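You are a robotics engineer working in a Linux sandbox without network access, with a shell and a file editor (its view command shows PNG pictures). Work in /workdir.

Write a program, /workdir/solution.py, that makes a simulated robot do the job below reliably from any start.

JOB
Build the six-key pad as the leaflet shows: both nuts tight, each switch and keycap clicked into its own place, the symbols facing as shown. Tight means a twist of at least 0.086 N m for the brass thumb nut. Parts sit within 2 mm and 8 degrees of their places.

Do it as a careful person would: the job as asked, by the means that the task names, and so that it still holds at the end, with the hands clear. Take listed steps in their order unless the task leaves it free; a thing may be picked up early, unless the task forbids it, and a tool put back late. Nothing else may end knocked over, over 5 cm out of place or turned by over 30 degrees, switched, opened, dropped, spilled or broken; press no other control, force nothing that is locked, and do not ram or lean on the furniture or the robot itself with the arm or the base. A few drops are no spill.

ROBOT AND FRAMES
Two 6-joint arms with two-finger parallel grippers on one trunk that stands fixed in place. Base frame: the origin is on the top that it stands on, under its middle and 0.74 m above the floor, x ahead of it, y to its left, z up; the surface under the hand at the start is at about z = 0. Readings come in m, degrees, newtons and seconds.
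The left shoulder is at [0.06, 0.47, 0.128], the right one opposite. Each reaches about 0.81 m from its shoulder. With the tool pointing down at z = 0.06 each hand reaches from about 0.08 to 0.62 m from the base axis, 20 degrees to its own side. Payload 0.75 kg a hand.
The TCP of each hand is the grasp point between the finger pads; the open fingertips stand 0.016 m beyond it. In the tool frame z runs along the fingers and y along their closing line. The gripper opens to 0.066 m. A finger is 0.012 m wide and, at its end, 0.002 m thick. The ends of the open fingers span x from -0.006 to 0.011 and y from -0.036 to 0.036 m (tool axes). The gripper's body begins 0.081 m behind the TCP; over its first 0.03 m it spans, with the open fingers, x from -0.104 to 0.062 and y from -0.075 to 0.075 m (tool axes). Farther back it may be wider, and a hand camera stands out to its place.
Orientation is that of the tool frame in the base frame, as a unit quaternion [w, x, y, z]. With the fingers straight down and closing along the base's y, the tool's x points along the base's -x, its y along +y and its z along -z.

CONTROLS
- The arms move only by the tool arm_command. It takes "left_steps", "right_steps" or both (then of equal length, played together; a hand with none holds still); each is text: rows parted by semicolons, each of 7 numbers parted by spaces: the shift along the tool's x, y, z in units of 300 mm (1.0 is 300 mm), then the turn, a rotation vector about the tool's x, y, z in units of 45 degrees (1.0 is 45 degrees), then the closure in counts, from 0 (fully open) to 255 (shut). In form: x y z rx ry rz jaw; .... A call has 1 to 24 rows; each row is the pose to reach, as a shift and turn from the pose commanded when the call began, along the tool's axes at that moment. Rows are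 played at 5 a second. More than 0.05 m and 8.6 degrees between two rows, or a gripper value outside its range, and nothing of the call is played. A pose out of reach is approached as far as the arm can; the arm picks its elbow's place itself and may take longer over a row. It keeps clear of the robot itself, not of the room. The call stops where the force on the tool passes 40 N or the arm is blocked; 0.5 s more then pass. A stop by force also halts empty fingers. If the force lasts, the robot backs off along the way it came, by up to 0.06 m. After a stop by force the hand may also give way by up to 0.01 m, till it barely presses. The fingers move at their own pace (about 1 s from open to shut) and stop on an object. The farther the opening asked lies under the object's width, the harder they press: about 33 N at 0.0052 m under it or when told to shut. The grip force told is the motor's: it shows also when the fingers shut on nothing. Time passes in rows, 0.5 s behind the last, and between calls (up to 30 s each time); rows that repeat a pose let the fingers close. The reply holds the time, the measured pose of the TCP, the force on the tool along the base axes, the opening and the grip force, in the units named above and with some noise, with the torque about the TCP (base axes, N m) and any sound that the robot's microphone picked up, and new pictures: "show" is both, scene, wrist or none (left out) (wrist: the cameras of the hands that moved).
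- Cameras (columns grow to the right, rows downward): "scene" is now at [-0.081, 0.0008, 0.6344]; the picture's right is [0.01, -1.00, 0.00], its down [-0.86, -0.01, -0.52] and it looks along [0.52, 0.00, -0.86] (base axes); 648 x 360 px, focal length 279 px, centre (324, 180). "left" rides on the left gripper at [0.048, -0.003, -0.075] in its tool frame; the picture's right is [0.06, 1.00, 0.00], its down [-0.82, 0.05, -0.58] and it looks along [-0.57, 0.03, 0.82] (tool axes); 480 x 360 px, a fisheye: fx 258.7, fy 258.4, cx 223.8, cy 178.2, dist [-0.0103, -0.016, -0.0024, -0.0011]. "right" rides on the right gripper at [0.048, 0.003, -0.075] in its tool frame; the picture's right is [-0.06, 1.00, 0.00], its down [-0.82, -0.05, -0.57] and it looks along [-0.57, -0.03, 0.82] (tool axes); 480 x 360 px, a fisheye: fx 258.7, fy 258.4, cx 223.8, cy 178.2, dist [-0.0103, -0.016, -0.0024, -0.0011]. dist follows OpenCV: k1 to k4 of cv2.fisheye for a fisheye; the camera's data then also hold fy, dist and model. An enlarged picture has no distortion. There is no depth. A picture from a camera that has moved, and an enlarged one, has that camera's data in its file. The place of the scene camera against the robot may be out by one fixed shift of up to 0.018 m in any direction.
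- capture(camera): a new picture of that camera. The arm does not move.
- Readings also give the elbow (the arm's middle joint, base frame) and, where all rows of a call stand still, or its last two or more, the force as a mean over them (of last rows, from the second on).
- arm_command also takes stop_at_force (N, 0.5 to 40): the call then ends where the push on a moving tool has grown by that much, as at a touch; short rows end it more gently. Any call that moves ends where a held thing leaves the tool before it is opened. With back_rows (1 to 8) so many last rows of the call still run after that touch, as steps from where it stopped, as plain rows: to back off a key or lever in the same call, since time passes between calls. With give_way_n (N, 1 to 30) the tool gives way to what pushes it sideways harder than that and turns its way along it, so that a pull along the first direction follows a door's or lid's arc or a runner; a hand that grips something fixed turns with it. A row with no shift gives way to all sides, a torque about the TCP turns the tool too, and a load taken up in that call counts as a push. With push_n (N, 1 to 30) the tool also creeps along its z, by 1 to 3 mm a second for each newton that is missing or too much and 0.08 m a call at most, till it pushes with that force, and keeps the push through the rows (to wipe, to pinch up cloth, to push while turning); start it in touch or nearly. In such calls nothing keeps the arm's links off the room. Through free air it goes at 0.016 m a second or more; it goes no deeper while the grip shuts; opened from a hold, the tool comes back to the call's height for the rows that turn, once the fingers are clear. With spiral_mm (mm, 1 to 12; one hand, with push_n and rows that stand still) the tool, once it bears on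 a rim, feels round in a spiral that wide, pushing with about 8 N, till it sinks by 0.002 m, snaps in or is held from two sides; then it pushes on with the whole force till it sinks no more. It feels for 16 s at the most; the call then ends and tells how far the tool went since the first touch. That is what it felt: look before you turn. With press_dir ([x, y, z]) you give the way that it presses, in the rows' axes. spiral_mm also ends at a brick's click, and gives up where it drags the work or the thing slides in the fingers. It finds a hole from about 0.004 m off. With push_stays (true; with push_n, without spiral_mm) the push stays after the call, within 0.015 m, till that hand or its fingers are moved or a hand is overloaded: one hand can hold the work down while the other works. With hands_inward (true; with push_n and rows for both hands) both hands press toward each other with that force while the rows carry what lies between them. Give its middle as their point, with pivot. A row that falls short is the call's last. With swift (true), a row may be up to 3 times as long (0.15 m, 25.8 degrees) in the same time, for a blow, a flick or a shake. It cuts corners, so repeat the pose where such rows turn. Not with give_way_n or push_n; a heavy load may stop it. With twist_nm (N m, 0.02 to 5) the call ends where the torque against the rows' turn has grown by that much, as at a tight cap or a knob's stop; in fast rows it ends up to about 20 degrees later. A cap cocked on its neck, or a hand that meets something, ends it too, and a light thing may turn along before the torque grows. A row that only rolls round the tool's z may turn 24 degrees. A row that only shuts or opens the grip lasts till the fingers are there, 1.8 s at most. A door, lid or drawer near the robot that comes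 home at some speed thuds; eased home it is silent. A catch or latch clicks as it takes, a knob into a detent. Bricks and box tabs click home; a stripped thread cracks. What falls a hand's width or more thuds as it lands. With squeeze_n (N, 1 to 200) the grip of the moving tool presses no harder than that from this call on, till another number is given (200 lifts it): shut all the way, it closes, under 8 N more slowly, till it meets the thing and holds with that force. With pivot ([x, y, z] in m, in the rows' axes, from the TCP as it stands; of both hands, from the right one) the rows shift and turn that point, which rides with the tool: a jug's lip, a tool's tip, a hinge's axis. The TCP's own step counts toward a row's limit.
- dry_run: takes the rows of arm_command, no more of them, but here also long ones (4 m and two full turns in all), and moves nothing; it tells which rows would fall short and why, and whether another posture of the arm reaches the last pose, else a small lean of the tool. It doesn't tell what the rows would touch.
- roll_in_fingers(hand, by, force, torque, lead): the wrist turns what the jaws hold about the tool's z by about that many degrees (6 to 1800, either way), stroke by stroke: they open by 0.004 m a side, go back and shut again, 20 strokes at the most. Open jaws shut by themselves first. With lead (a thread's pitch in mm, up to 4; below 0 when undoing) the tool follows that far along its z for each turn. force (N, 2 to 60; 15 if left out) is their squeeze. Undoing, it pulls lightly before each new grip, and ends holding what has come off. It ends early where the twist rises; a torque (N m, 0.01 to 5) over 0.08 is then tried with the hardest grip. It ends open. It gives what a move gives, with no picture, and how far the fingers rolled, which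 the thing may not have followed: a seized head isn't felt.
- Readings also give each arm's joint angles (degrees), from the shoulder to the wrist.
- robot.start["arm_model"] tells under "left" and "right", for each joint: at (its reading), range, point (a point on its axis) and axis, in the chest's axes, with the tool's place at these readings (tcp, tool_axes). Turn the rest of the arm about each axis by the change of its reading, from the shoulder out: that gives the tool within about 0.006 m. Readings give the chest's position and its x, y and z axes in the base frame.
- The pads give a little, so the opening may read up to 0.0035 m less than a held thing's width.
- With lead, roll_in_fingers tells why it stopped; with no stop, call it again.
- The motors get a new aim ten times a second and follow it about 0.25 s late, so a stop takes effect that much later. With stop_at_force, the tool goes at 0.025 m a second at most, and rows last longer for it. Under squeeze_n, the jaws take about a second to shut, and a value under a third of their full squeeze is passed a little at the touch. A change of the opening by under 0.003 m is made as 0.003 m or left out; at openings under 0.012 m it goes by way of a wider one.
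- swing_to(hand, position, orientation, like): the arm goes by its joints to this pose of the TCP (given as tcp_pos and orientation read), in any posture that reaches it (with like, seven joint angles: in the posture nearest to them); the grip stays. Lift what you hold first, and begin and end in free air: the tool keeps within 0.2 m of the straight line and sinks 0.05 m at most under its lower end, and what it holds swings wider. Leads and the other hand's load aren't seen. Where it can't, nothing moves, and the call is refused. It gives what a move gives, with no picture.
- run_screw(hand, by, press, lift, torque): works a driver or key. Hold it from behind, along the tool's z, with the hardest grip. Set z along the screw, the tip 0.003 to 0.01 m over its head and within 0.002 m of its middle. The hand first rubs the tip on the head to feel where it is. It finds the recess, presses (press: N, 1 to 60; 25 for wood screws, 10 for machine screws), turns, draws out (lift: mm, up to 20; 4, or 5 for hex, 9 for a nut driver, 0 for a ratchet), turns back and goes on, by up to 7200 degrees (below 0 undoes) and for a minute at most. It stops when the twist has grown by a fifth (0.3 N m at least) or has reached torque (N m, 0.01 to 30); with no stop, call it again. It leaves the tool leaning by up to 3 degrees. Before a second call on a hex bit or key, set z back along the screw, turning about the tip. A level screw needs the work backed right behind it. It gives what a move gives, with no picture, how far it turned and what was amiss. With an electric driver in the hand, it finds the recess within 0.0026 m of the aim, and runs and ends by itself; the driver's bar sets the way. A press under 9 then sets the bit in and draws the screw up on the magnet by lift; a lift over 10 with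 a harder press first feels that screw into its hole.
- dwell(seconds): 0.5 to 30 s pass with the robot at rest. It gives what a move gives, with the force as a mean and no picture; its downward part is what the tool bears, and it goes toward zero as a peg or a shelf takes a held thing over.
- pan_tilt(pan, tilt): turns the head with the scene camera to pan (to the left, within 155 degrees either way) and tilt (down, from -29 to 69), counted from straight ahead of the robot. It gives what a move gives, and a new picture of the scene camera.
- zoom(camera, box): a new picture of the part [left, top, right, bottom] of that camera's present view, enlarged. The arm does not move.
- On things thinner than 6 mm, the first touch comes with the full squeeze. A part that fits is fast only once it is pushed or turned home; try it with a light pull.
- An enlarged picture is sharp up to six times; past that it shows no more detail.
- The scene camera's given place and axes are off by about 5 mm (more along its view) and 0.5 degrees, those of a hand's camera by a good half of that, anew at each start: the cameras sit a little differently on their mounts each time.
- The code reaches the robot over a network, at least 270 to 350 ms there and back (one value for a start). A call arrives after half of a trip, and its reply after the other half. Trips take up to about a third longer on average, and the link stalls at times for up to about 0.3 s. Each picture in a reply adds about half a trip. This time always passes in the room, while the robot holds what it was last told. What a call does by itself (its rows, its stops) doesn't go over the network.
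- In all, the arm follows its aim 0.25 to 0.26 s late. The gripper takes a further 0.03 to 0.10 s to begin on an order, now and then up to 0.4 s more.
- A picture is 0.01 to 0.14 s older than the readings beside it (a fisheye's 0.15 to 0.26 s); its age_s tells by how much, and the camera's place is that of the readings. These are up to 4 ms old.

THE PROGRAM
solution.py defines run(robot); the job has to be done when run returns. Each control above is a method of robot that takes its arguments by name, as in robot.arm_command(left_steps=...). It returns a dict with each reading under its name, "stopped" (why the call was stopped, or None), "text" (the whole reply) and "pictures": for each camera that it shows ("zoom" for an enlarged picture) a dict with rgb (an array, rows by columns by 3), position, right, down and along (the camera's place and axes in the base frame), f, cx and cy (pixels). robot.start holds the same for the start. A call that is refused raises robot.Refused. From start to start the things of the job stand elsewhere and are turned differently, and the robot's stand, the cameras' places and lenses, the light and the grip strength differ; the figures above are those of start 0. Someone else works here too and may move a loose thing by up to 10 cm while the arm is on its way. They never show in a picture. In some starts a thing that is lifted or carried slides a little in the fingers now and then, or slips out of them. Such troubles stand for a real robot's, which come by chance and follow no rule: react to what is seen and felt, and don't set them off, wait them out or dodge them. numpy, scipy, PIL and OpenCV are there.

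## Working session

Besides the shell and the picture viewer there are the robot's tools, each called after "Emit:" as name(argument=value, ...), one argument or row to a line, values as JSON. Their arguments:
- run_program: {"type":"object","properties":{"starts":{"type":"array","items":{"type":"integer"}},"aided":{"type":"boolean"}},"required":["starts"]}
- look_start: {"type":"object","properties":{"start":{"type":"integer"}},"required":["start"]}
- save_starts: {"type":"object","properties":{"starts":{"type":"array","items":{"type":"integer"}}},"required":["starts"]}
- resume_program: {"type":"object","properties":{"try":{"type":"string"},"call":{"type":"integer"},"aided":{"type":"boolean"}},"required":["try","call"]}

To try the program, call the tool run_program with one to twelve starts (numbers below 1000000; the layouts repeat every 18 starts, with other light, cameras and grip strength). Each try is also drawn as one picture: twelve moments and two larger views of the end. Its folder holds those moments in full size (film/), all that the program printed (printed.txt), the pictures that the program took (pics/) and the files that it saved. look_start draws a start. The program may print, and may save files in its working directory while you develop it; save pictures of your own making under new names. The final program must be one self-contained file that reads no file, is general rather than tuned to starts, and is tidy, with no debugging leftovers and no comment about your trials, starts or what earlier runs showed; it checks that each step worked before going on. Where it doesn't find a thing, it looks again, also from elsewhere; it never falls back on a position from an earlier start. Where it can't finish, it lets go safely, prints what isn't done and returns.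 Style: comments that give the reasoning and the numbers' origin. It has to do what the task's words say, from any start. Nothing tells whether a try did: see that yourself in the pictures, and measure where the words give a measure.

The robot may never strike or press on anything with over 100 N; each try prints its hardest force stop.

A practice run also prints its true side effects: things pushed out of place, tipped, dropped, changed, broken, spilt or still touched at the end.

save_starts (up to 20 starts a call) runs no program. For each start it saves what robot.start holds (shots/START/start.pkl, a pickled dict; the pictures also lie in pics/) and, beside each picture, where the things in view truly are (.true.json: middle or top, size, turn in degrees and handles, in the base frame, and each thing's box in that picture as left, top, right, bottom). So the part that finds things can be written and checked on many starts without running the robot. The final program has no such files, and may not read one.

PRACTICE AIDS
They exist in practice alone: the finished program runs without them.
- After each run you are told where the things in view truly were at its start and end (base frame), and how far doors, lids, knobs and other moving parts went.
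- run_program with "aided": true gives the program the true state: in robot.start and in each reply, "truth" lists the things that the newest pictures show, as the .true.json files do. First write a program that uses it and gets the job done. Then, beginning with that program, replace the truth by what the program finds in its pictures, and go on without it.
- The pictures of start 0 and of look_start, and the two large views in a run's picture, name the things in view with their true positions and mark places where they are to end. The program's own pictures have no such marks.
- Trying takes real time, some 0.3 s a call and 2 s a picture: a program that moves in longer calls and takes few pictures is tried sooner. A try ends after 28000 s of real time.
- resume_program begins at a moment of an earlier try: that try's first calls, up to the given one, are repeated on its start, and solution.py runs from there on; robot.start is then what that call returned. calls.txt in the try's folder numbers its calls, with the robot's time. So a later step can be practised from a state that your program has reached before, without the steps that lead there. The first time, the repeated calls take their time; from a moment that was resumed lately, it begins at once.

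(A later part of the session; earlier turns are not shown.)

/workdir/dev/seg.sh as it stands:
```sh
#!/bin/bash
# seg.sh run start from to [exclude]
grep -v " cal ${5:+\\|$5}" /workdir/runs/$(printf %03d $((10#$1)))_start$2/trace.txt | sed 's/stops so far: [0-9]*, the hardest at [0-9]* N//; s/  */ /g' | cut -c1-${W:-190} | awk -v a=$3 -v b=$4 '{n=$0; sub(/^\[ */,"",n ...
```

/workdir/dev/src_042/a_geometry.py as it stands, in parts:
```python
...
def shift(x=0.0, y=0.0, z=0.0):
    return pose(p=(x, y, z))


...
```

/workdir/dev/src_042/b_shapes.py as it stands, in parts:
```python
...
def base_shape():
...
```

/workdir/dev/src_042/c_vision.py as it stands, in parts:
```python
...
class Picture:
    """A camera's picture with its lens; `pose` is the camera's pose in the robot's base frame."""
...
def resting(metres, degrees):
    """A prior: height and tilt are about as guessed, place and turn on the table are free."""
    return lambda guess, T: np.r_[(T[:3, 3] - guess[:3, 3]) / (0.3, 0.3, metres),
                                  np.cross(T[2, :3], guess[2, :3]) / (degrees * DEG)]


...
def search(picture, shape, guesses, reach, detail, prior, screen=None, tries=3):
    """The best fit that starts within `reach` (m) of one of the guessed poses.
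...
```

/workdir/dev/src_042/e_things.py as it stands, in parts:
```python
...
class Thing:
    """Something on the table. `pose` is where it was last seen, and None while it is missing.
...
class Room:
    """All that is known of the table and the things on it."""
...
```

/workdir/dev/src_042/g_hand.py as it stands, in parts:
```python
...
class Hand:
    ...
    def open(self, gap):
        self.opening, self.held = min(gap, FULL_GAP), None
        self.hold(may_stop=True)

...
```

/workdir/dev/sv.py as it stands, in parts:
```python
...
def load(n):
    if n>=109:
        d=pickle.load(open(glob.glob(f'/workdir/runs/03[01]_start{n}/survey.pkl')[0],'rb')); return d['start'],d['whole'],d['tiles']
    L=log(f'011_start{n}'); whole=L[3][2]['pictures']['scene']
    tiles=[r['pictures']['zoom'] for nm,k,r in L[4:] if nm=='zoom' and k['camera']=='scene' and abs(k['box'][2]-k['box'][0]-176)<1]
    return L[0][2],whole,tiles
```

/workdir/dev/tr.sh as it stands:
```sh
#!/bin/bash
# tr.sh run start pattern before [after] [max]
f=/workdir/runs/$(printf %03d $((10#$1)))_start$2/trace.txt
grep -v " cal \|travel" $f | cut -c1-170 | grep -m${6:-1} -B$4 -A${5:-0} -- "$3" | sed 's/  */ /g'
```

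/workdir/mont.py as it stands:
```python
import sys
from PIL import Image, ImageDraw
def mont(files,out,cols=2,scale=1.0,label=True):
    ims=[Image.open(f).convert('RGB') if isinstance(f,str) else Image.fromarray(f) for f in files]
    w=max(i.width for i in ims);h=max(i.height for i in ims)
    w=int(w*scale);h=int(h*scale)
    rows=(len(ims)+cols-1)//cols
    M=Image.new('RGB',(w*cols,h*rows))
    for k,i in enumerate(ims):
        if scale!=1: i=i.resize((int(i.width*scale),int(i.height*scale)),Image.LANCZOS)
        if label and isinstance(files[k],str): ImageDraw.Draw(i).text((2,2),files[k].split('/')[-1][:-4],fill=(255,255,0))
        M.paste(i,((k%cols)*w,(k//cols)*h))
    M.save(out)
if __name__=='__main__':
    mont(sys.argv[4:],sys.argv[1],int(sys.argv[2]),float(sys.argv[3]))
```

```bash
cd /workdir; W=170 dev/seg.sh 42 130 1296 1425 "press\|settle" | head -70
```

```text
[1297 2187.1] LOW ov206 0.64/425
[1297 2187.1] held ov206 0.64/425 [ 0.08 -0.06 0.23 -0.16 -0.23 -0.11] gap 14.6 
[1297 2187.1] spot [240. 10. 7.88] 101.0
[1300 2196.5] DROP purple switch tcp [0.2366, -0.0002, 0.0414]
[1300 2196.5] PRINT The purple switch: INJECTED drop.
[1300 2196.5] free hands
[1304 2205.1] travel left [300. 451.2 190. ] [ 6. -22. 117. -2. 83. -0.]
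[1314 2205.1] survey missing [] base [144.8 -68.23 0. 0. 0. -83.24]
[1314 2205.1] ===== purple switch cpu 205
[1314 2205.1] grasp right seat 3.6 open 27 [0. 0. 3.37] 
[1316 2222.9] travel right [214.52 -3.88 38.2 ] [ 67. 52. 43. 7. 108. 20.]
[1318 2224.2] loose ov207 0.89/429 [ 0.7 -0.5 -0.54 -0.19 -0.54 0.98] at [206.37 -13.65 6.69] tilt 31 colour [73. 50. 94.] med [ 86. 96. 111.] misfit 0.8 
[1318 2224.2] grasp right seat 3.5 open 27 [0. 0. 3.37] 
[1321 2228.7] loose ov208 0.78/498 [-0.02 -0.15 -0.42 -0.13 -0.12 -0.05] at [206.33 -13.92 6.34] tilt 31 colour [ 76. 49. 103.] med [74. 82. 95.] misfit 0.9 
[1328 2238.6] closed F[0.3, 1.2, -0.5] Tz0.00 gap13.3
[1331 2241.7] held ov209 0.81/393 [-0.65 -0.14 0.13 -0.32 -2.41 0.11] gap 13.3 
[1332 2247.1] travel right [ 150.18 -114.64 45.71] [ 73. 6. 116. 3. 54. -26.]
[1334 2248.5] held ov210 0.73/394 [ 0.14 -0.02 -0.25 0.14 -0.2 0.05] gap 13.3 
[1335 2248.5] pad ov211 0.83/366 [-0.22 0.2 0.46 -0. -0.04 0.06]
[1335 2248.5] both [-0.31 0.25 16.63 -0.01 0.36 0.06] aside 0.40 h 16.66 F[0.6, 1.1, 2.3] Tz0.01 gap13.3
[1338 2253.6] held ov212 0.74/394 [ 0.09 -0.01 -0.11 -0.11 -0.28 -0.14] gap 13.3 
[1339 2253.6] pad ov213 0.81/391 [-0.03 -0.02 0.43 0. -0.01 -0.11]
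[1339 2253.6] both [-0.67 1.32 9. 0.25 0.13 -0.11] aside 1.49 h 9.03 F[0.0, 0.0, 2.1] Tz-0.04 gap13.3
[1355 2274.8] LOW ov214 0.65/356
[1355 2274.8] held ov214 0.65/356 [-0.11 0.03 0.26 0.05 -0.24 0.02] gap 13.3 
[1357 2274.8] whole [ 0.65 -0.16 0. 0. 0. -0.21]
[1358 2274.8] pad ov216 0.74/418 [ 0.32 -0.11 0.19 -0. 0.01 0.04]
[1358 2274.8] both [ 0.06 -0.33 2.86 -0.12 0.09 -0.15] aside 0.36 h 2.88 F[0.7, 1.2, 4.4] Tz0.00 gap13.3
[1359 2283.9] * arm_command ['the right tool went since the first touch: [0.0001, -0.0002, -0.001]', 'heard: snap', 'stopped in row 2 (right hand): it sank and bears agai
[1361 2285.3] LOW ov217 0.66/302
[1361 2285.3] held ov217 0.66/302 [ 0.04 -0.05 -0.11 -0.24 -0.39 -0.03] gap 13.3 
[1363 2285.3] whole [ 0.15 -0.1 0. 0. 0. -0.25]
[1364 2285.3] pad ov219 0.73/426 [-0.12 0.01 0.21 -0. 0. -0.01]
[1364 2285.3] both [-0.33 0.06 -0.67 0.24 0.55 -0.22] aside 0.36 h -0.60 F[0.9, 0.9, 2.1] Tz-0.04 gap13.3
[1364 2285.3] click True F[0.9, 0.9, 2.1] Tz-0.04 gap13.3
[1367 2297.1] ===== white keycap cpu 219
[1367 2297.1] grasp right seat 0.0 open 30 [0. 0. 3.] 
[1370 2304.6] travel right [ 324.22 -409.61 33.22] [ 13. -4. 131. -2. 56. 27.]
[1372 2306.0] loose ov220 0.97/353 [ 1.87 1.5 -0.61 -0.67 -0.77 0.48] at [ 322.01 -411.05 -0.37] tilt 1 colour [166. 155. 143.] med [104. 118. 130.] misfit 0.5 [0.98, 0.2
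[1372 2306.0] grasp right seat 0.0 open 30 [0. 0. 3.] 
[1375 2309.6] loose ov221 0.90/434 [ 0.19 -0.1 -0.44 -0.46 -0.14 0.17] at [ 321.84 -410.91 -0.81] tilt 1 colour [149. 139. 129.] med [ 92. 104. 115.] misfit 0.4 [0.98, 0.
[1382 2319.4] closed F[3.4, 0.3, -0.6] Tz-0.05 gap16.0
[1385 2322.4] held ov222 0.94/408 [-0.07 0.16 -0.47 0.38 -0.27 -0.03] gap 16.0 [0.94, 0.26, 0.2, 0.36]
[1387 2329.6] travel right [139.2 -21.11 52. ] [ 79. 25. 86. -0. 72. -18.]
[1389 2331.0] held ov223 0.91/408 [ 0.07 -0.02 0.18 -0.01 0.02 -0.02] gap 16.0 [0.96, 0.18, 0.18, 0.3]
[1390 2331.0] pad ov224 0.82/674 [-0.27 0.53 0.95 -0.02 0.05 0.18]
[1390 2331.0] both [-0.33 -1.48 15.47 0.17 0.08 -0.15] aside 1.53 h 15.49 F[0.8, 0.4, 2.3] Tz0.02 gap16.0
[1397 2341.2] held ov225 0.85/409 [-0.02 0.04 -0.08 0.14 0.03 -0.02] gap 16.0 [0.96, 0.19, 0.18, 0.3]
[1399 2341.2] whole [18.74 -0.05 0. 0. 0. 0.27]
[1400 2341.2] pad ov227 0.85/807 [18.47 -0.07 1.55 -0.01 0.09 -0.01]
[1400 2341.2] both [-18.99 0.1 7.35 0.08 0.06 -0.1 ] aside 19.00 h 7.36 F[-0.4, -0.2, 2.3] Tz-0.01 gap16.0
[1412 2363.0] held ov228 0.83/409 [ 0.03 -0.01 0.14 0.01 0.14 -0.02] gap 16.0 [0.96, 0.19, 0.18, 0.29]
[1414 2363.0] whole [20.28 -0.39 0. 0. 0. 0.13]
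[1415 2363.0] pad ov230 0.82/762 [20.27 -0.22 0.67 -0.01 0.02 0.01]
[1415 2363.0] both [-20.36 0.58 3.73 0.1 0.26 0.01] aside 20.37 h 3.76 F[2.1, 2.9, 10.8] Tz0.01 gap16.0
[1422 2377.8] held ov231 0.86/408 [-0.06 -0.02 0.08 -0.08 -0. 0.02] gap 16.0 [0.96, 0.18, 0.17, 0.29]
[1424 2377.8] whole [18.93 0.09 0. 0. 0. 0.22]
[1425 2377.8] pad ov233 0.82/805 [18.6 0.23 1.48 -0. 0.09 0.04]
[1425 2377.8] both [-18.7 0.06 8.42 -0.12 -0.07 -0.16] aside 18.71 h 8.44 F[-0.8, 0.9, 2.2] Tz0.01 gap16.0
```

```bash
cd /workdir/runs/042_start130; ls pics | grep -E "^(139[0-9]|14[0-2][0-9])_.*png"; cat ../../dev/dv.py | head -60; grep -c whole trace.txt; for s in 121 126 128 130 118 129 131 135 120 124; do echo $s $(grep -c " whole" ../042_start$s/trace.txt) $(grep " whole" ../042_start$s/trace.txt | awk -F'[][]' '{split($4,a," "); if (a[1]^2+a[2]^2>9) printf "%s|", $4}'); done
```

```text
1397_zoom.png
1400_zoom.png
1401_zoom.png
1404_zoom.png
1405_zoom.png
1421_zoom.png
1422_zoom.png
1423_right.png
1424_zoom.png
1427_zoom.png
1428_zoom.png
1429_right.png
"""dev helpers"""
import sys,pickle,json,glob,os
sys.path.insert(0,'/workdir/src')
from c_vision import *
np.set_printoptions(precision=2,suppress=True,linewidth=200)
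def show(T): x=to_vector(T); return np.r_[x[:3]*1000,x[3:]/DEG]
def draw(pic,sh,T,img=None,col=(255,0,255),k=1,screen=None,step=3):
    img=cv2.resize(pic.rgb,None,fx=k,fy=k,interpolation=cv2.INTER_CUBIC) if img is None else img
    for u in (Outline(pic,sh,T,step,screen).pixels+.5)*k-.5: cv2.circle(img,(int(round(u[0]*16)),int(round(u[1]*16))),6,col,-1,cv2.LINE_AA,4)
    return img
def grid(imgs,out,cols=3,scale=1):
    h=max(i.shape[0] for i in imgs);w=max(i.shape[1] for i in imgs);M=np.zeros((h*((len(imgs)+cols-1)//cols),w*cols,3),np.uint8)
    for k,i in enumerate(imgs): M[k//cols*h:k//cols*h+i.shape[0],k%cols*w:k%cols*w+i.shape[1]]=i
    if scale!=1: M=cv2.resize(M,None,fx=scale,fy=scale,interpolation=cv2.INTER_AREA)
    cv2.imwrite('/workdir/pics/'+out,M[...,::-1])
def log(run): return pickle.load(open(glob.glob(f'/workdir/runs/{run}*/log.pkl')[0],'rb'))
def truth(n):
    out={}
    for m in (n%18,n%18+18,n%18+36):
        for f in glob.glob(f'/workdir/shots/{m}/pics/*.true.json'):
            for t in json.load(open(f))['things']:
                k=t['name']
                if k in out and np.linalg.norm(np.subtract(out[k]['centre'],t['centre']))>.01: k+='2'
                out[k]=t
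    return out
def tcp(r,s):
    q=r[s+'_orientation']; return pose(Rotation.from_quat([*q[1:],q[0]]).as_matrix(),r[s+'_tcp_pos'])
def bundle(groups,make,par,free,rounds=(4,3,2),prior=None,pw=0.3,screen=None):
    """groups: list of dict(pics=[(pic,arg)],T=pose,T0=); make(arg,**par)->Shape. Linearised joint solve."""
    for r in rounds:
        for it in range(2):
            H=np.eye(len(free))*pw**2; g=np.zeros(len(free)); back=[]; shares=[]
            for G in groups:
                Js=[];Ps=[];rs=[];ws=[]
                for pic,arg in G['pics']:
                    sh=make(arg,**par); o=Outline(pic,sh,G['T'],screen=G.get('screen'))
                    if len(o.points)<5: continue
                    o.match(r); res,J=o.misfit(G['T']); e=sh.edges[o.edge]; d=e[:,3:6]-e[:,:3]; t=((o.points-e[:,:3])*d).sum(1)/(d*d).sum(1)
                    cols=[]
                    for k in free:
                        key=(str(arg),k)
                        e2=make(arg,**{**par,k:par[k]+1e-3}).edges[o.edge]
                        dp=(e2[:,:3]+(e2[:,3:6]-e2[:,:3])*t[:,None]-o.points)/1e-3
                        cols.append((J[:,:3]*dp).sum(1))
                    Js.append(J);Ps.append(np.stack(cols,1));rs.append(res);ws.append(o.weights/(1+(res/max(.5,r*.3))**2)); shares.append(np.mean((np.abs(res)<1)*np.minimum(1,o.weights/.4)))
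                J,P,res,w=map(np.concatenate,(Js,Ps,rs,ws))
                L=np.diag(1/np.array(prior or (.05,.05,.05,1,1,1))**2)*10
                A=J.T@(J*w[:,None])+L; b=J.T@(res*w)-(L@to_vector(inverse(G['T0'])@G['T']) if 'T0' in G else 0); Bm=J.T@(P*w[:,None]); Ai=np.linalg.inv(A)
                H+=P.T@(P*w[:,None])-Bm.T@Ai@Bm; g+=P.T@(res*w)-Bm.T@Ai@b; back.append((Ai,b,Bm))
            x=np.linalg.solve(H,g); par={**par,**{k:par[k]+v for k,v in zip(free,x)}}
            for G,(Ai,b,Bm) in zip(groups,back): G['T']=G['T']@from_vector(Ai@(b-Bm@x))
    print({k:(round(float(par[k]),2),round(float(s),2)) for k,s in zip(free,np.sqrt(np.diag(np.linalg.inv(H))))},'share',np.round(np.percentile(shares,[0,25,50,100]),2))
    return par
16
121 7
126 6
128 3
130 16 18.74 -0.05 0. 0. 0. 0.27|20.28 -0.39 0. 0. 0. 0.13|18.93 0.09 0. 0. 0. 0.22|20.5 -0.75 0. 0. 0. 0.1 |
118 10
129 11
131 13
135 0
120 4
124 2
```

```bash
cd /workdir/runs/042_start130; ls pics | grep -E "_(right|left).png" | tr '\n' ' '; python /workdir/mont.py /workdir/pics/a.png 3 1 pics/1423_right.png ov/226.jpg ov/227.jpg ov/224.jpg ov/229.jpg ov/239.jpg
```

```text
000_left.png 000_right.png 1212_right.png 1218_right.png 1423_right.png 1429_right.png 1466_right.png 1481_right.png 1491_right.png 1504_right.png 1512_right.png 1529_right.png 1540_right.png 1555_right.png 1565_right.png 1578_right.png 1593_right.png 1616_right.png 
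```

View /workdir/pics/a.png

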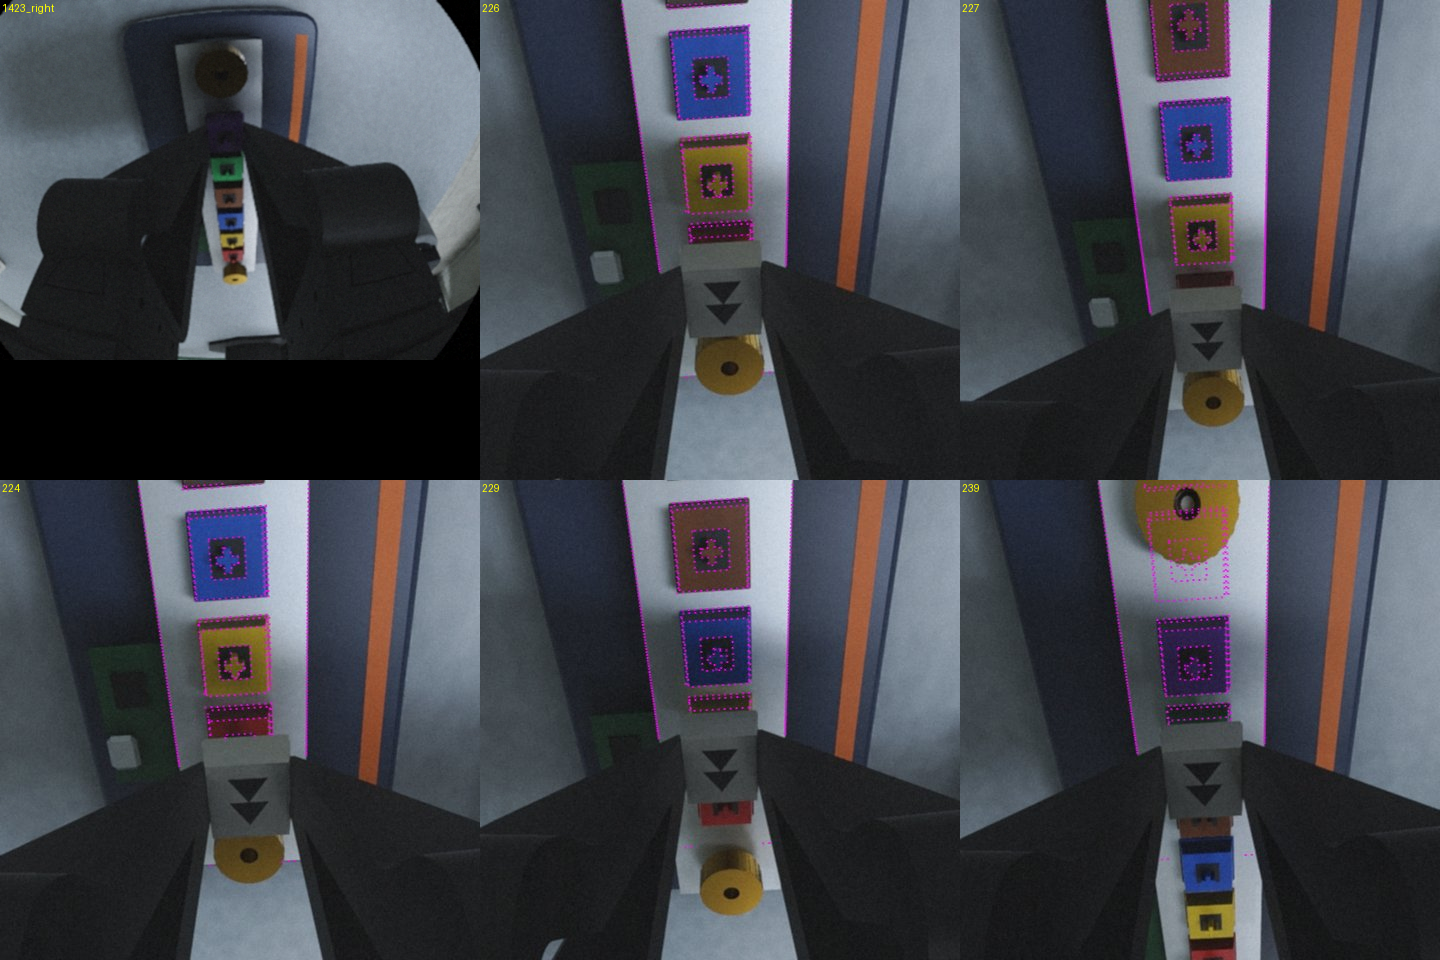

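```bash
cd /workdir; cat > dev/w1.py <<'EOF'
from dv import *
from k_job import *
import re
def wides(run,s):
    d='/workdir/runs/%03d_start%d/'%(run,s); L=open(d+'trace.txt').read().split('\n')
    files=sorted((f for f in glob.glob(d+'pics/*_right.png')+glob.glob(d+'pics/*_left.png') if '/000_' not in f),key=lambda f:int(os.path.basename(f).split('_')[0]))
    ev=[]; part=None
    for i,l in enumerate(L):
        if '=====' in l: part=l.split('===== ')[1].split(' cpu')[0]
        if ' whole ' in l:
            m=next((re.search(r'ov(\d+)',x) for x in L[i+1:i+3] if re.search(r'ov(\d+)',x)),None)
            ev.append((part,int(m.group(1)) if m else None,l))
    assert len(ev)==len(files),(len(ev),len(files))
    for f,(part,ov,l) in zip(files,ev):
        if ov is None: continue
        n,p,shape,stages,screen,fit=pickle.load(open(d+'ov/%03d.pkl'%(ov-1),'rb'))
        j=json.load(open(f[:-3]+'json')); j['rgb']=cv2.imread(f)[...,::-1].copy()
        pic=Picture(j); pic.pose=p.pose
        room=Room.__new__(Room); room.base,room.parts=Thing('base',base_shape()),kit()
        for q in room.parts:
            if q.name==part: break
            q.mounted=True
        yield pic,room,stages[0][0][0],screen,part,l
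if __name__=='__main__':
  for s in map(int,sys.argv[1:]):
    for pic,room,T,screen,part,l in list(wides(42,s))[:9]:
        out=[]
        for nuts in (0,1):
            sh=room.pad()
            if nuts:
                for q in room.parts[2:4]:
                    if q.mounted: sh.add(q.shape,q.seat)
            r=[search(pic,sh,[T@shift(x=k*.019)],.004,1.5*MM,resting(MM,.3),screen,1) for k in(-1,0,1)]
            out.append(' '.join('%.2f/%d'%(f.share,f.count) for f in r))
        print(s,part,l[-42:-20].split(),' | '.join(out))
EOF
cd dev; head -c 600 ../runs/042_start130/pics/1466_right.json; echo; python w1.py 130 131 129 118
```

```text
{"position": [0.1505, -0.0694, 0.1389], "right": [-0.9981, -0.0596, 0.0129], "down": [-0.0435, 0.8434, 0.5355], "along": [-0.0429, 0.5339, -0.8445], "f": 258.7, "cx": 223.8, "cy": 178.2, "fy": 258.4, "dist": [-0.0103, -0.016, -0.0024, -0.0011], "model": "fisheye", "age_s": 0.183}
130 brown switch ['hole', '[', '0.76', '-0.12', '0.'] 0.77/389 0.86/423 0.80/389 | 0.68/449 0.84/447 0.77/422
130 brown switch ['hole', '[-0.02', '-0.05', '0.'] 0.73/388 0.81/428 0.73/449 | 0.67/452 0.82/461 0.70/487
130 purple switch ['hole', '[', '0.65', '-0.16', '0.'] 0.67/339 0.81/389 0.70/408 | 0.59/412 0.81/464 0.65/467
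130 purple switch ['hole', '[', '0.15', '-0.1', '0.'] 0.67/352 0.81/392 0.67/448 | 0.58/422 0.78/475 0.62/512
130 white keycap ['hole', '[18.74', '-0.05', '0.'] 0.74/402 0.79/374 0.83/333 | 0.68/439 0.79/408 0.82/337
130 white keycap ['hole', '[20.28', '-0.39', '0.'] 0.79/395 0.82/354 0.83/320 | 0.76/434 0.77/393 0.84/327
130 white keycap ['hole', '[18.93', '0.09', '0.'] 0.84/394 0.79/377 0.84/335 | 0.78/433 0.74/406 0.84/338
130 white keycap ['hole', '[20.5', '-0.75', '0.'] 0.73/395 0.75/355 0.78/317 | 0.59/443 0.60/396 0.77/325
130 white keycap ['45', '2409.2]', 'whole'] 0.65/407 0.53/379 0.61/332 | 0.62/439 0.50/418 0.62/335
131 white keycap ['hole', '[', '1.16', '-0.38', '0.'] 0.67/471 0.86/469 0.73/409 | 0.62/528 0.87/534 0.64/473
131 white keycap ['hole', '[-0.35', '0.08', '0.'] 0.66/498 0.86/484 0.69/430 | 0.62/551 0.86/562 0.65/494
131 teal keycap ['hole', '[-0.14', '0.16', '0.'] 0.63/488 0.85/446 0.61/467 | 0.55/519 0.85/501 0.57/539
131 grey keycap ['hole', '[', '0.46', '-0.39', '0.'] 0.64/434 0.85/452 0.70/444 | 0.61/474 0.86/487 0.67/494
131 grey keycap ['hole', '[-0.54', '0.06', '0.'] 0.60/483 0.87/509 0.74/505 | 0.59/519 0.87/542 0.68/563
131 orange keycap ['hole', '[', '0.39', '-0.21', '0.'] 0.62/386 0.81/420 0.66/459 | 0.59/417 0.82/453 0.62/491
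131 orange keycap ['hole', '[-0.42', '0.13', '0.'] 0.61/390 0.84/427 0.67/477 | 0.58/428 0.84/458 0.63/513
131 orange keycap ['hole', '[', '0.42', '-0.1', '0.'] 0.59/404 0.84/445 0.71/483 | 0.54/440 0.84/484 0.66/521
131 orange keycap ['hole', '[-0.93', '0.41', '0.'] 0.54/414 0.83/464 0.68/507 | 0.51/452 0.83/497 0.65/545
129 brown switch ['hole', '[', '0.09', '-0.08', '0.'] 0.72/429 0.85/452 0.79/408 | 0.64/512 0.86/483 0.75/449
129 green switch ['hole', '[', '0.4', '0.29', '0.'] 0.64/450 0.84/465 0.75/462 | 0.59/518 0.82/541 0.72/501
129 purple switch ['hole', '[-0.46', '-0.3', '0.'] 0.67/426 0.85/483 0.66/487 | 0.59/487 0.86/547 0.60/553
129 purple switch ['hole', '[', '0.51', '0.1', '0.'] 0.62/461 0.83/506 0.68/496 | 0.55/526 0.83/578 0.61/564
129 purple switch ['hole', '[', '0.48', '-0.33', '0.'] 0.62/457 0.81/497 0.67/485 | 0.58/500 0.82/575 0.63/562
129 grey keycap ['hole', '[-0.45', '0.23', '0.'] 0.71/490 0.84/472 0.77/416 | 0.67/514 0.81/498 0.74/451
129 grey keycap ['hole', '[', '0.56', '-0.41', '0.'] 0.74/512 0.87/493 0.83/429 | 0.70/542 0.86/521 0.78/466
129 grey keycap ['hole', '[', '0.12', '0.04', '0.'] 0.68/545 0.82/514 0.79/465 | 0.66/570 0.81/545 0.75/506
129 orange keycap ['hole', '[-0.28', '0.1', '0.'] 0.75/494 0.89/535 0.67/528 | 0.69/545 0.88/558 0.64/557
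118 white keycap ['hole', '[', '0.24', '-0.26', '0.'] 0.60/521 0.80/496 0.63/491 | 0.57/584 0.79/565 0.59/547
118 white keycap ['hole', '[', '0.02', '-0.08', '0.'] 0.62/510 0.81/509 0.63/489 | 0.59/578 0.79/569 0.58/546
118 white keycap ['hole', '[-0.05', '0.08', '0.'] 0.61/527 0.78/501 0.64/511 | 0.57/586 0.80/568 0.59/574
118 teal keycap ['hole', '[-0.09', '0.09', '0.'] 0.57/526 0.85/475 0.61/490 | 0.55/557 0.83/530 0.55/563
118 grey keycap ['whole', '[0.28', '0.09'] 0.62/444 0.84/467 0.71/442 | 0.61/470 0.85/505 0.66/493
118 grey keycap ['hole', '[-0.13', '-0.03', '0.'] 0.64/440 0.84/493 0.70/457 | 0.61/475 0.83/520 0.66/509
118 grey keycap ['hole', '[-0.77', '-0.75', '0.'] 0.61/457 0.83/516 0.71/490 | 0.59/498 0.84/545 0.65/538
118 orange keycap ['hole', '[', '0.05', '-0.05', '0.'] 0.65/372 0.82/418 0.70/464 | 0.60/409 0.83/450 0.66/491
118 orange keycap ['whole', '[0.11', '0.16'] 0.57/388 0.84/432 0.69/491 | 0.54/429 0.83/475 0.67/523
```

```bash
cd /workdir
W=190 dev/seg.sh 42 135 1395 1560 "settle\|whole" | head -64
```

```text
[1435 2083.2] grasp None dry 50
[1438 2117.3] * arm_command ["left hand out of reach, approached as far as the arm can: row 3 (row 3: the arm would meet the robot's body; short by 0.012 m and 0.0 degrees)"]
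[1438 2117.3] travel left [-53.16 351.68 16.86] [ 119. -20. 149. 16. 60. -130.]
[1440 2118.7] LOW ov196 0.56/247
[1440 2118.7] loose ov196 0.56/247 [ 5.11 10.96 21.74 -4.7 -137.49 2.09] at [-86.94 404. 21.78] tilt 138 colour [60. 56. 53.] med [141. 137. 135.] misfit 3.6 [0.0, 0.0, 0.0, 0.0]
[1442 2123.0] grasp left roll 1.3 open 30 [-1.93 0. 6.04] dry 1
[1443 2127.1] travel left [-88.48 385.5 41.44] [ 130. -5. 138. 19. 76. -148.]
[1445 2128.4] loose ov197 0.72/267 [13.15 9.8 0.4 -0.03 -0.95 -0.74] at [-97.46 394.38 29.9 ] tilt 139 colour [180. 177. 171.] med [43. 40. 38.] misfit 0.9 [0.0, 0.0, 0.0, 0.0]
[1453 2128.4] grasp left roll 6.7 open 30 [-1.99 0. 5.73] dry 8
[1456 2137.3] loose ov198 0.75/230 [ -7.9 3.11 4.43 -0.25 -10.14 -2.11] at [-100.18 397.44 21.23] tilt 149 colour [245. 243. 241.] med [45. 42. 39.] misfit 2.2 [0.0, 0.0, 0.0, 0.0]
[1467 2155.2] PRINT The white keycap: the jaws shut to 0.0 mm.
[1467 2155.2] free hands
[1472 2171.5] travel left [300. 451.3 190. ] [ 4. -21. 116. 2. 87. 6.]
[1482 2171.5] survey missing [] base [279.85 77.89 0. 0. 0. -89.98]
[1482 2171.5] ===== white keycap cpu 222
[1532 2183.5] grasp None dry 49
[1535 2217.2] * arm_command ["left hand out of reach, approached as far as the arm can: row 3 (row 3: the arm would meet the robot's body; short by 0.016 m and 0.0 degrees)"]
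[1535 2217.2] travel left [-53.14 351.67 16.86] [ 119. -21. 148. 16. 61. -130.]
[1537 2218.5] LOW ov199 0.57/242
[1537 2218.5] loose ov199 0.57/242 [ 5.33 11.83 22.03 5.42 -136.28 -2.12] at [-87.82 404.16 22.08] tilt 136 colour [47. 44. 41.] med [148. 143. 141.] misfit 4.6 [0.0, 0.0, 0.0, 0.0]
[1540 2222.9] grasp left roll 3.9 open 30 [-1.97 0. 5.83] dry 2
[1541 2225.9] travel left [-85.18 383.66 40.42] [ 121. -5. 140. 25. 76. -156.]
[1543 2227.3] LOW ov200 0.63/178
[1543 2227.3] loose ov200 0.63/178 [ 19.02 -8.13 22.56 10.52 -131.9 5.21] at [-77.69 375.51 18.36] tilt 91 colour [75. 77. 75.] med [42. 38. 36.] misfit 2.5 [0.0, 0.0, 0.0, 0.0]
[1547 2227.3] grasp left move 1.0 open 30 [1.94 0.09 5.96] dry 4
[1548 2234.2] travel left [-77.7 375.18 45.62] [ 136. -21. 145. 11. 65. -140.]
[1550 2235.6] LOW ov201 0.64/235
[1550 2235.6] loose ov201 0.64/235 [-4.74 0.88 3.66 3.35 26.06 -4.28] at [-78.62 379.32 22.97] tilt 117 colour [91. 91. 92.] med [145. 133. 124.] misfit 1.8 [0.0, 0.0, 0.0, 0.0]
[1550 2235.6] PRINT The white keycap: it shows differently from each side.
[1550 2235.6] free hands
[1555 2253.6] travel left [300. 451.3 190. ] [ 4. -21. 115. 2. 87. 6.]
```

```bash
cd /workdir; W=190 dev/tr.sh 42 135 "DROP" 4 14; echo; W=190 dev/tr.sh 42 118 "straight move" 14 40 | grep -v "settle\|whole"
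```

```text
[1176 1856.0] loose ov188 0.93/454 [ 0.02 0.1 0.09 0.02 -0.05 -0.08] at [171.22 -10.09 1.16] tilt 0 colour [158. 150. 141.] med [94. 92. 90.] misfit 0.3 [0.96, 0.
[1182 1864.5] settle [-0.3 -0.16 -0.06 -0.02 -0.03 0.02]
[1183 1866.1] closed F[0.2, -1.5, -0.3] Tz0.01 gap16.1
[1186 1869.1] held ov189 0.91/412 [-0.57 0.02 -0.11 0.39 0.34 -0.1 ] gap 16.1 [0.89, 0.14, 0.29, 0.26]
[1190 1879.1] DROP white keycap tcp [0.2727, 0.1204, 0.068]
[1190 1879.1] PRINT The white keycap: INJECTED drop.
[1190 1879.1] free hands
[1204 1887.2] survey missing [] base [279.84 77.88 0. 0. 0. -89.98]
[1204 1887.2] ===== white keycap cpu 166
[1253 1898.8] grasp None dry 48
[1256 1932.0] * arm_command ["left hand out of reach, approached as far as the arm can: row 3 (row 3: the arm would meet the robot's body; short by 0.016 m and 0.0 de
[1258 1933.3] LOW ov190 0.57/242
[1258 1933.3] loose ov190 0.57/242 [ 5.14 11.8 22.23 4.77 -136.66 -1.85] at [-87.77 403.94 22.27] tilt 137 colour [60. 57. 53.] med [142. 137. 136.] misfit
[1261 1937.7] grasp left roll 3.8 open 30 [-1.97 0. 5.84] dry 2
[1264 1942.0] LOW ov191 0.66/258
[1264 1942.0] loose ov191 0.66/258 [ -1.53 -12.15 24.02 -25.17 172.27 -1.05] at [-75.53 389.44 3.12] tilt 37 colour [234. 236. 230.] med [44. 41. 39.] misfit 2.0 [0
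[1269 1942.0] grasp left move 4.6 open 31 [1.9 0.2 4.92] dry 5
[1272 1950.4] loose ov192 0.78/184 [-0.82 -0.05 8.33 0.34 -6.16 11.55] at [-75.7 393.85 10.24] tilt 31 colour [45. 42. 42.] med [73. 69. 65.] misfit 4.7 [0.0, 0.0, 
[1278 1961.7] settle [ 0.48 0.01 -0.7 0.04 0.15 -0.18]

[1618 2534.2] closed F[0.7, 2.5, 0.4] Tz-0.03 gap15.8
[1621 2537.2] held ov259 0.70/333 [-0.47 -0.14 0.03 -0.2 0.21 0.15] gap 15.8 [0.91, 0.16]
[1624 2543.9] held ov260 0.81/331 [ 0.02 0. -0.04 0.07 0.02 0.02] gap 15.8 [0.92, 0.15]
[1625 2543.9] pad ov261 0.81/574 [-1.37 0.24 0.8 0.03 -0.06 0.06]
[1625 2543.9] both [ 2.51 -0.15 13.83 -0.14 -0.02 -0.05] aside 2.52 h 13.84 F[0.4, 2.7, 1.7] Tz0.01 gap15.8
[1630 2551.6] held ov262 0.81/330 [ 0.07 -0.02 -0.07 -0.06 -0.09 -0.11] gap 15.8 [0.93, 0.15]
[1631 2551.6] pad ov263 0.84/594 [-0.16 -0.14 1.04 0.03 -0.02 0.02]
[1631 2551.6] both [ 0.7 -1.51 7.12 0.1 0.02 -0.25] aside 1.69 h 7.13 F[0.5, 1.7, 2.3] Tz-0.02 gap15.8
[1643 2569.6] press (3, 6, 6) F[0.7, 3.7, 12.0] Tz0.00 gap15.8 [-0.34 -0.43 1.7 ]
[1645 2570.9] held ov264 0.77/333 [ 0.7 -0.01 0.81 0.03 -9.67 0.13] gap 15.8 [0.93, 0.15]
[1646 2570.9] pad ov265 0.81/624 [ 0.26 0.04 0.75 0.04 -0.01 0.04]
[1646 2570.9] both [ 0.39 0.06 1.76 -0.08 9.61 0.03] aside 0.47 h 2.60 F[-3.3, -7.6, 6.6] Tz0.02 gap15.8
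[1646 2570.9] PRINT The black keycap: a straight move leaves the arm's reach.
[1646 2570.9] free hands
[1647 2574.8] * arm_command ["stopped in row 3 (right hand): the force on the tool changed by as much as was asked; the commanded pose now lies on the row's line, as fa
[1661 2584.1] survey missing [] base [310.87 92.06 0. 0. 0. -89.72]
[1661 2584.1] ===== black keycap cpu 251
[1720 2596.1] grasp None dry 58
[1725 2633.5] LOW ov266 NONE
[1725 2633.5] PRINT The black keycap: it is not where it was last seen.
[1725 2633.5] free hands
[1740 2650.1] survey missing ['black keycap'] base [310.86 92.05 0. 0. 0. -89.71]
[1740 2650.1] ===== black keycap cpu 261
[1740 2650.1] hunt black keycap
[1750 2650.1] survey missing ['black keycap'] base [310.87 92.05 0. 0. 0. -89.71]
[1754 2676.4] grasp right move 1.2 open 30 [-0. -1.9 6.13] 
[1759 2692.2] LOW ov267 0.56/143
[1759 2692.2] loose ov267 0.56/143 [ 1.48 5.14 16.91 95.49 -15.58 23.54] at [ 372.84 -110.34 12.14] tilt 166 colour [67. 67. 65.] med [60. 70. 78.] misfit 3.6 [
[1759 2692.2] grasp right move 6.0 open 33 [-0.44 0.47 7.39] 
[1762 2700.5] LOW ov268 NONE
[1762 2700.5] PRINT The black keycap: it is not where it was last seen.
[1762 2700.5] free hands
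[1776 2711.3] survey missing ['black keycap'] base [310.87 92.05 0. 0. 0. -89.71]
[1776 2711.3] ===== black keycap cpu 278
[1776 2711.3] hunt black keycap
[1786 2711.3] survey missing ['black keycap'] base [310.87 92.05 0. 0. 0. -89.73]
[1790 2736.9] grasp left roll 0.9 open 30 [-0. -1.95 5.06] 
[1793 2749.3] LOW ov269 0.62/154
[1793 2749.3] loose ov269 0.62/154 [ 10.93 -3.49 11.2 175.73 -10.5 0.77] at [267.76 86.23 16.43] tilt 75 colour [212. 116. 80.] med [46. 51. 61.] misfit 8.3 [0
[1793 2749.3] grasp left move 3.9 open 31 [0.23 1.92 4.98] 
[1797 2763.4] LOW ov270 0.60/178
[1797 2763.4] loose ov270 0.60/178 [ 6.54 -8.18 17.53 -114.8 6.34 -4.16] at [282.78 78.81 28.1 ] tilt 170 colour [260. 127. 57.] med [63. 63. 66.] misfit
[1797 2763.4] grasp left roll 0.9 open 30 [-0. -1.33 6.99] 
[1801 2777.9] LOW ov271 0.64/111
[1801 2777.9] loose ov271 0.64/111 [-8.55 17.22 4.36 50.68 1.94 -0.13] at [265.01 87.24 26.79] tilt 139 colour [347. 155. 60.] med [47. 53. 61.] misfit 11.3 [0.0, 
[1801 2777.9] PRINT The black keycap: it shows differently from each side.
[1801 2777.9] free hands
[1815 2792.4] survey missing ['black keycap'] base [310.87 92.05 0. 0. 0. -89.73]
[1815 2792.4] ===== black keycap cpu 307
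[1815 2792.4] hunt black keycap
[1825 2792.4] survey missing ['black keycap'] base [310.87 92.06 0. 0. 0. -89.72]
[1829 2818.8] grasp left roll 3.8 open 30 [1.97 0. 5.13] 
[1833 2831.7] LOW ov272 0.63/161
```

```bash
cd /workdir; W=200 dev/tr.sh 42 121 "DROP" 3 75 3| tail -72 | grep -v "settle\|whole\|free hands\|LOW\|=====" | cut -c1-175 | head -40; echo;  W=200 dev/tr.sh 42 129 "DROP" 1 26 | grep -v "settle\|whole\|free hands\|LOW\|====="
```

```text
[1484 2368.3] hunt black keycap
[1494 2368.3] survey missing ['black keycap'] base [ 186.14 10.94 0. -0. -0. -118.46]
[1498 2392.4] grasp None 
[1503 2431.3] PRINT The black keycap: it is not where it was last seen.
[1516 2440.9] survey missing ['black keycap'] base [ 186.15 10.94 0. -0. -0. -118.46]
[1516 2440.9] hunt black keycap
[1526 2440.9] survey missing [] base [ 186.15 10.94 0. -0. -0. -118.46]
[1526 2440.9] grasp left move 1.5 open 30 [1.26 0.06 3.95] 
[1530 2466.8] loose ov221 0.73/155 [ -1.74 0.14 10.02 -1.98 154.85 -2.38] at [223.38 31.39 32.56] tilt 166 colour [74. 79. 55.] med [56. 95. 89.] misfit 4.1 [0.0
[1530 2466.8] grasp left move 2.7 open 30 [-0.49 0.09 7.44] 
[1533 2474.6] loose ov222 0.73/190 [ -1.97 0.18 1.13 -3.56 -31.33 1.22] at [221.88 32.06 30.98] tilt 163 colour [187. 121. 119.] med [ 53. 102. 96.] misfit 7.
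[1548 2498.8] PRINT The black keycap: the jaws shut to 0.0 mm.
[1561 2507.3] survey missing ['black keycap'] base [ 186.14 10.92 0. -0. -0. -118.46]
[1561 2507.3] hunt black keycap
[1571 2507.3] survey missing [] base [ 186.14 10.92 0. -0. -0. -118.46]
[1571 2507.3] grasp left move 3.0 open 30 [ 0. -0. 3.5] 
[1575 2534.5] loose ov223 0.78/46 [ 6.37 5.03 0. -0.01 0.12 0.05] at [197.47 34.93 23. ] tilt 0 colour [49. 97. 98.] med [59. 90. 83.] misfit 5.6 [0.0, 0.0]
[1575 2534.5] grasp left move 3.0 open 30 [ 0. -0. 3.5] 
[1578 2539.9] loose ov224 0.72/64 [-0.17 -3.77 0.01 0. 0.05 -0.12] at [199.41 38.17 23.01] tilt 0 colour [34. 64. 64.] med [83. 87. 82.] misfit 4.3 [0.0, 0.0]
[1585 2550.1] closed F[0.7, -0.2, -0.3] Tz0.03 gap16.7
[1588 2553.1] held ov225 0.55/237 [ -1.74 -11.45 1.93 -63.69 3.49 5.3 ] gap 16.7 [0.0, 0.0]
[1588 2553.1] spot [123.48 101.53 3.63] 0.0
[1591 2562.3] held ov226 0.54/231 [ 1.64 -2.9 5.72 3.4 -0.99 1.22] gap 17.0 [0.0, 0.0]
[1592 2565.8] * arm_command ['stops so far: 1, the hardest at 48 N', 'stopped in row 7 (left hand): the force on the tool passed its limit at 48 N (the readings are fro
[1592 2565.8] PRINT The black keycap: stopped in row 7 (left hand): the force on the tool passed its limit at 48 N (the readings are from after the stop); the commanded p
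[1593 2567.5] * arm_command ['stops so far: 1, the hardest at 48 N']
[1593 2567.5] spot [121.09 110.47 3.12] 0.0
[1594 2569.2] * swing_to ['stops so far: 1, the hardest at 48 N']
[1595 2570.9] * arm_command ['stops so far: 1, the hardest at 48 N']
[1596 2572.2] * dwell ['stops so far: 1, the hardest at 48 N']
[1597 2572.2] held ov227 0.74/228 [-1.33 -0.57 4.65 -3.23 -0.09 -0.84] gap 16.7 [0.0, 0.0]
[1598 2575.8] * arm_command ['stops so far: 2, the hardest at 48 N', 'stopped in row 7 (left hand): the force on the tool passed its limit at 43 N (the readings are fro
[1599 2577.2] * arm_command ['stops so far: 2, the hardest at 48 N', "stopped in row 3 (left hand): the force on the tool changed by as much as was asked; the commanded
[1600 2579.4] * arm_command ['stops so far: 2, the hardest at 48 N']
[1601 2581.1] * arm_command ['stops so far: 2, the hardest at 48 N']
[1602 2582.2] * swing_to ['stops so far: 2, the hardest at 48 N']
[1603 2587.3] * arm_command ['stops so far: 2, the hardest at 48 N']
[1604 2590.3] * arm_command ['stops so far: 2, the hardest at 48 N']
[1614 2590.3] survey missing [] base [ 112.8 98.4 0. -0. -0. -153.01]
[1614 2590.3] grasp right move 1.7 open 30 [ 1.9 -0. 6.13] 

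[1357 2174.9] DROP black keycap tcp [0.257, -0.0668, 0.0643]
[1357 2174.9] PRINT The black keycap: INJECTED drop.
[1368 2183.1] survey missing [] base [258.43 -43.56 0. 0. 0. -87.76]
[1368 2183.1] grasp None 
[1374 2214.1] loose ov222 0.74/37 [ -0.08 3.52 12.94 135.86 -0.28 0.07] at [ 47.65 379.66 12.94] tilt 136 colour [74. 73. 72.] med [83. 87. 91.] misfit 4.0 [0.0,
[1374 2214.1] grasp None 
[1374 2214.1] PRINT The black keycap: neither hand can get at it.
[1386 2237.0] survey missing [] base [258.43 -43.58 0. 0. 0. -87.75]
[1386 2237.0] grasp None 
[1389 2258.1] * arm_command ["left hand out of reach, approached as far as the arm can: row 17 (row 17: the arm would meet the robot's body; short by 0.004 m and 3.0 
[1390 2259.1] * arm_command ["left hand out of reach, approached as far as the arm can: row 1 (row 1: the arm would meet the robot's body; short by 0.011 m and 8.0 de
[1392 2260.5] PRINT The black keycap: it is not where it was last seen.
[1402 2269.6] survey missing [] base [258.43 -43.57 0. 0. 0. -87.76]
[1402 2269.6] grasp None 
[1404 2287.4] * arm_command ["left hand out of reach, approached as far as the arm can: row 21 (row 21: the arm would meet the robot's body; short by 0.006 m and 5.0 
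[1405 2288.5] * arm_command ["left hand out of reach, approached as far as the arm can: row 1 (row 1: the arm would meet the robot's body; short by 0.008 m and 6.0 de
[1407 2289.9] loose ov224 0.59/57 [ -5.71 0. 5.21 0.17 104.16 0.23] at [ 66.35 374.08 14.04] tilt 159 colour [154. 157. 158.] med [63. 66. 70.] misfit 7.0 [0
[1407 2289.9] grasp None 
[1407 2289.9] PRINT The black keycap: neither hand can get at it.
```

```bash
cd /workdir; W=200 dev/tr.sh 42 152 "neither" 6 12 | cut -c1-175; python - <<'EOF'
import cv2
im=cv2.imread('/workdir/runs/042_start152/pics/000_scene.png'); print(im.shape)
import glob
print(sorted(glob.glob('/workdir/runs/042_start152/ov/*.jpg'))[-3:])
EOF
python mont.py pics/a.png 3 1 $(ls runs/042_start152/ov/*.jpg | tail -3)
```

```text
[ 131 230.5] pad ov10 0.99/271 [-0.06 0.12 0.29 -0.03 0.01 0.02]
[ 132 230.5] seated circuit board ov11 0.98/345 [ 0.06 0.78 -0.78 -0. 0.1 -0.02] aside 0.81 h -0.64 [(' base', [0.19, 0.08, 0.016], 20.0, 0), ('board', [0.186, 0.
[ 132 230.5] ===== switch plate cpu 34
[ 132 230.5] grasp right seat 5.9 open 44 [-14. 0. 2.4] 
[ 137 246.0] loose ov12 0.98/393 [ 1.96 1.91 -3.55 0.36 -0.86 -0.6 ] at [ 317.03 -210.12 -0.88] tilt 0 
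[ 137 246.0] grasp None 
[ 137 246.0] PRINT The switch plate: neither hand can get at it.
[ 137 246.0] free hands
[ 150 257.5] survey missing [] base [190.47 79.17 0. 0. 0. 19.89]
[ 150 257.5] ===== switch plate cpu 42
[ 150 257.5] grasp None 
[ 154 275.7] loose ov13 0.83/388 [ 0.11 0.33 -0.66 0.51 0.26 0.02] at [ 317.67 -209.61 -1.48] tilt 1 
[ 154 275.7] grasp right seat 6.6 open 44 [-14. 0. 2.4] 
[ 158 287.3] loose ov14 0.96/328 [ 0.27 -0.15 0.44 -0.34 -0.42 -0.06] at [ 317.51 -209.88 -1.05] tilt 0 
[ 158 287.3] grasp None 
[ 158 287.3] PRINT The switch plate: neither hand can get at it.
[ 158 287.3] free hands
[ 172 301.6] survey missing [] base [190.47 79.17 0. 0. 0. 19.89]
[ 172 301.6] ===== switch plate cpu 55
(360, 648, 3)
['/workdir/runs/042_start152/ov/020.jpg', '/workdir/runs/042_start152/ov/021.jpg', '/workdir/runs/042_start152/ov/022.jpg']
```

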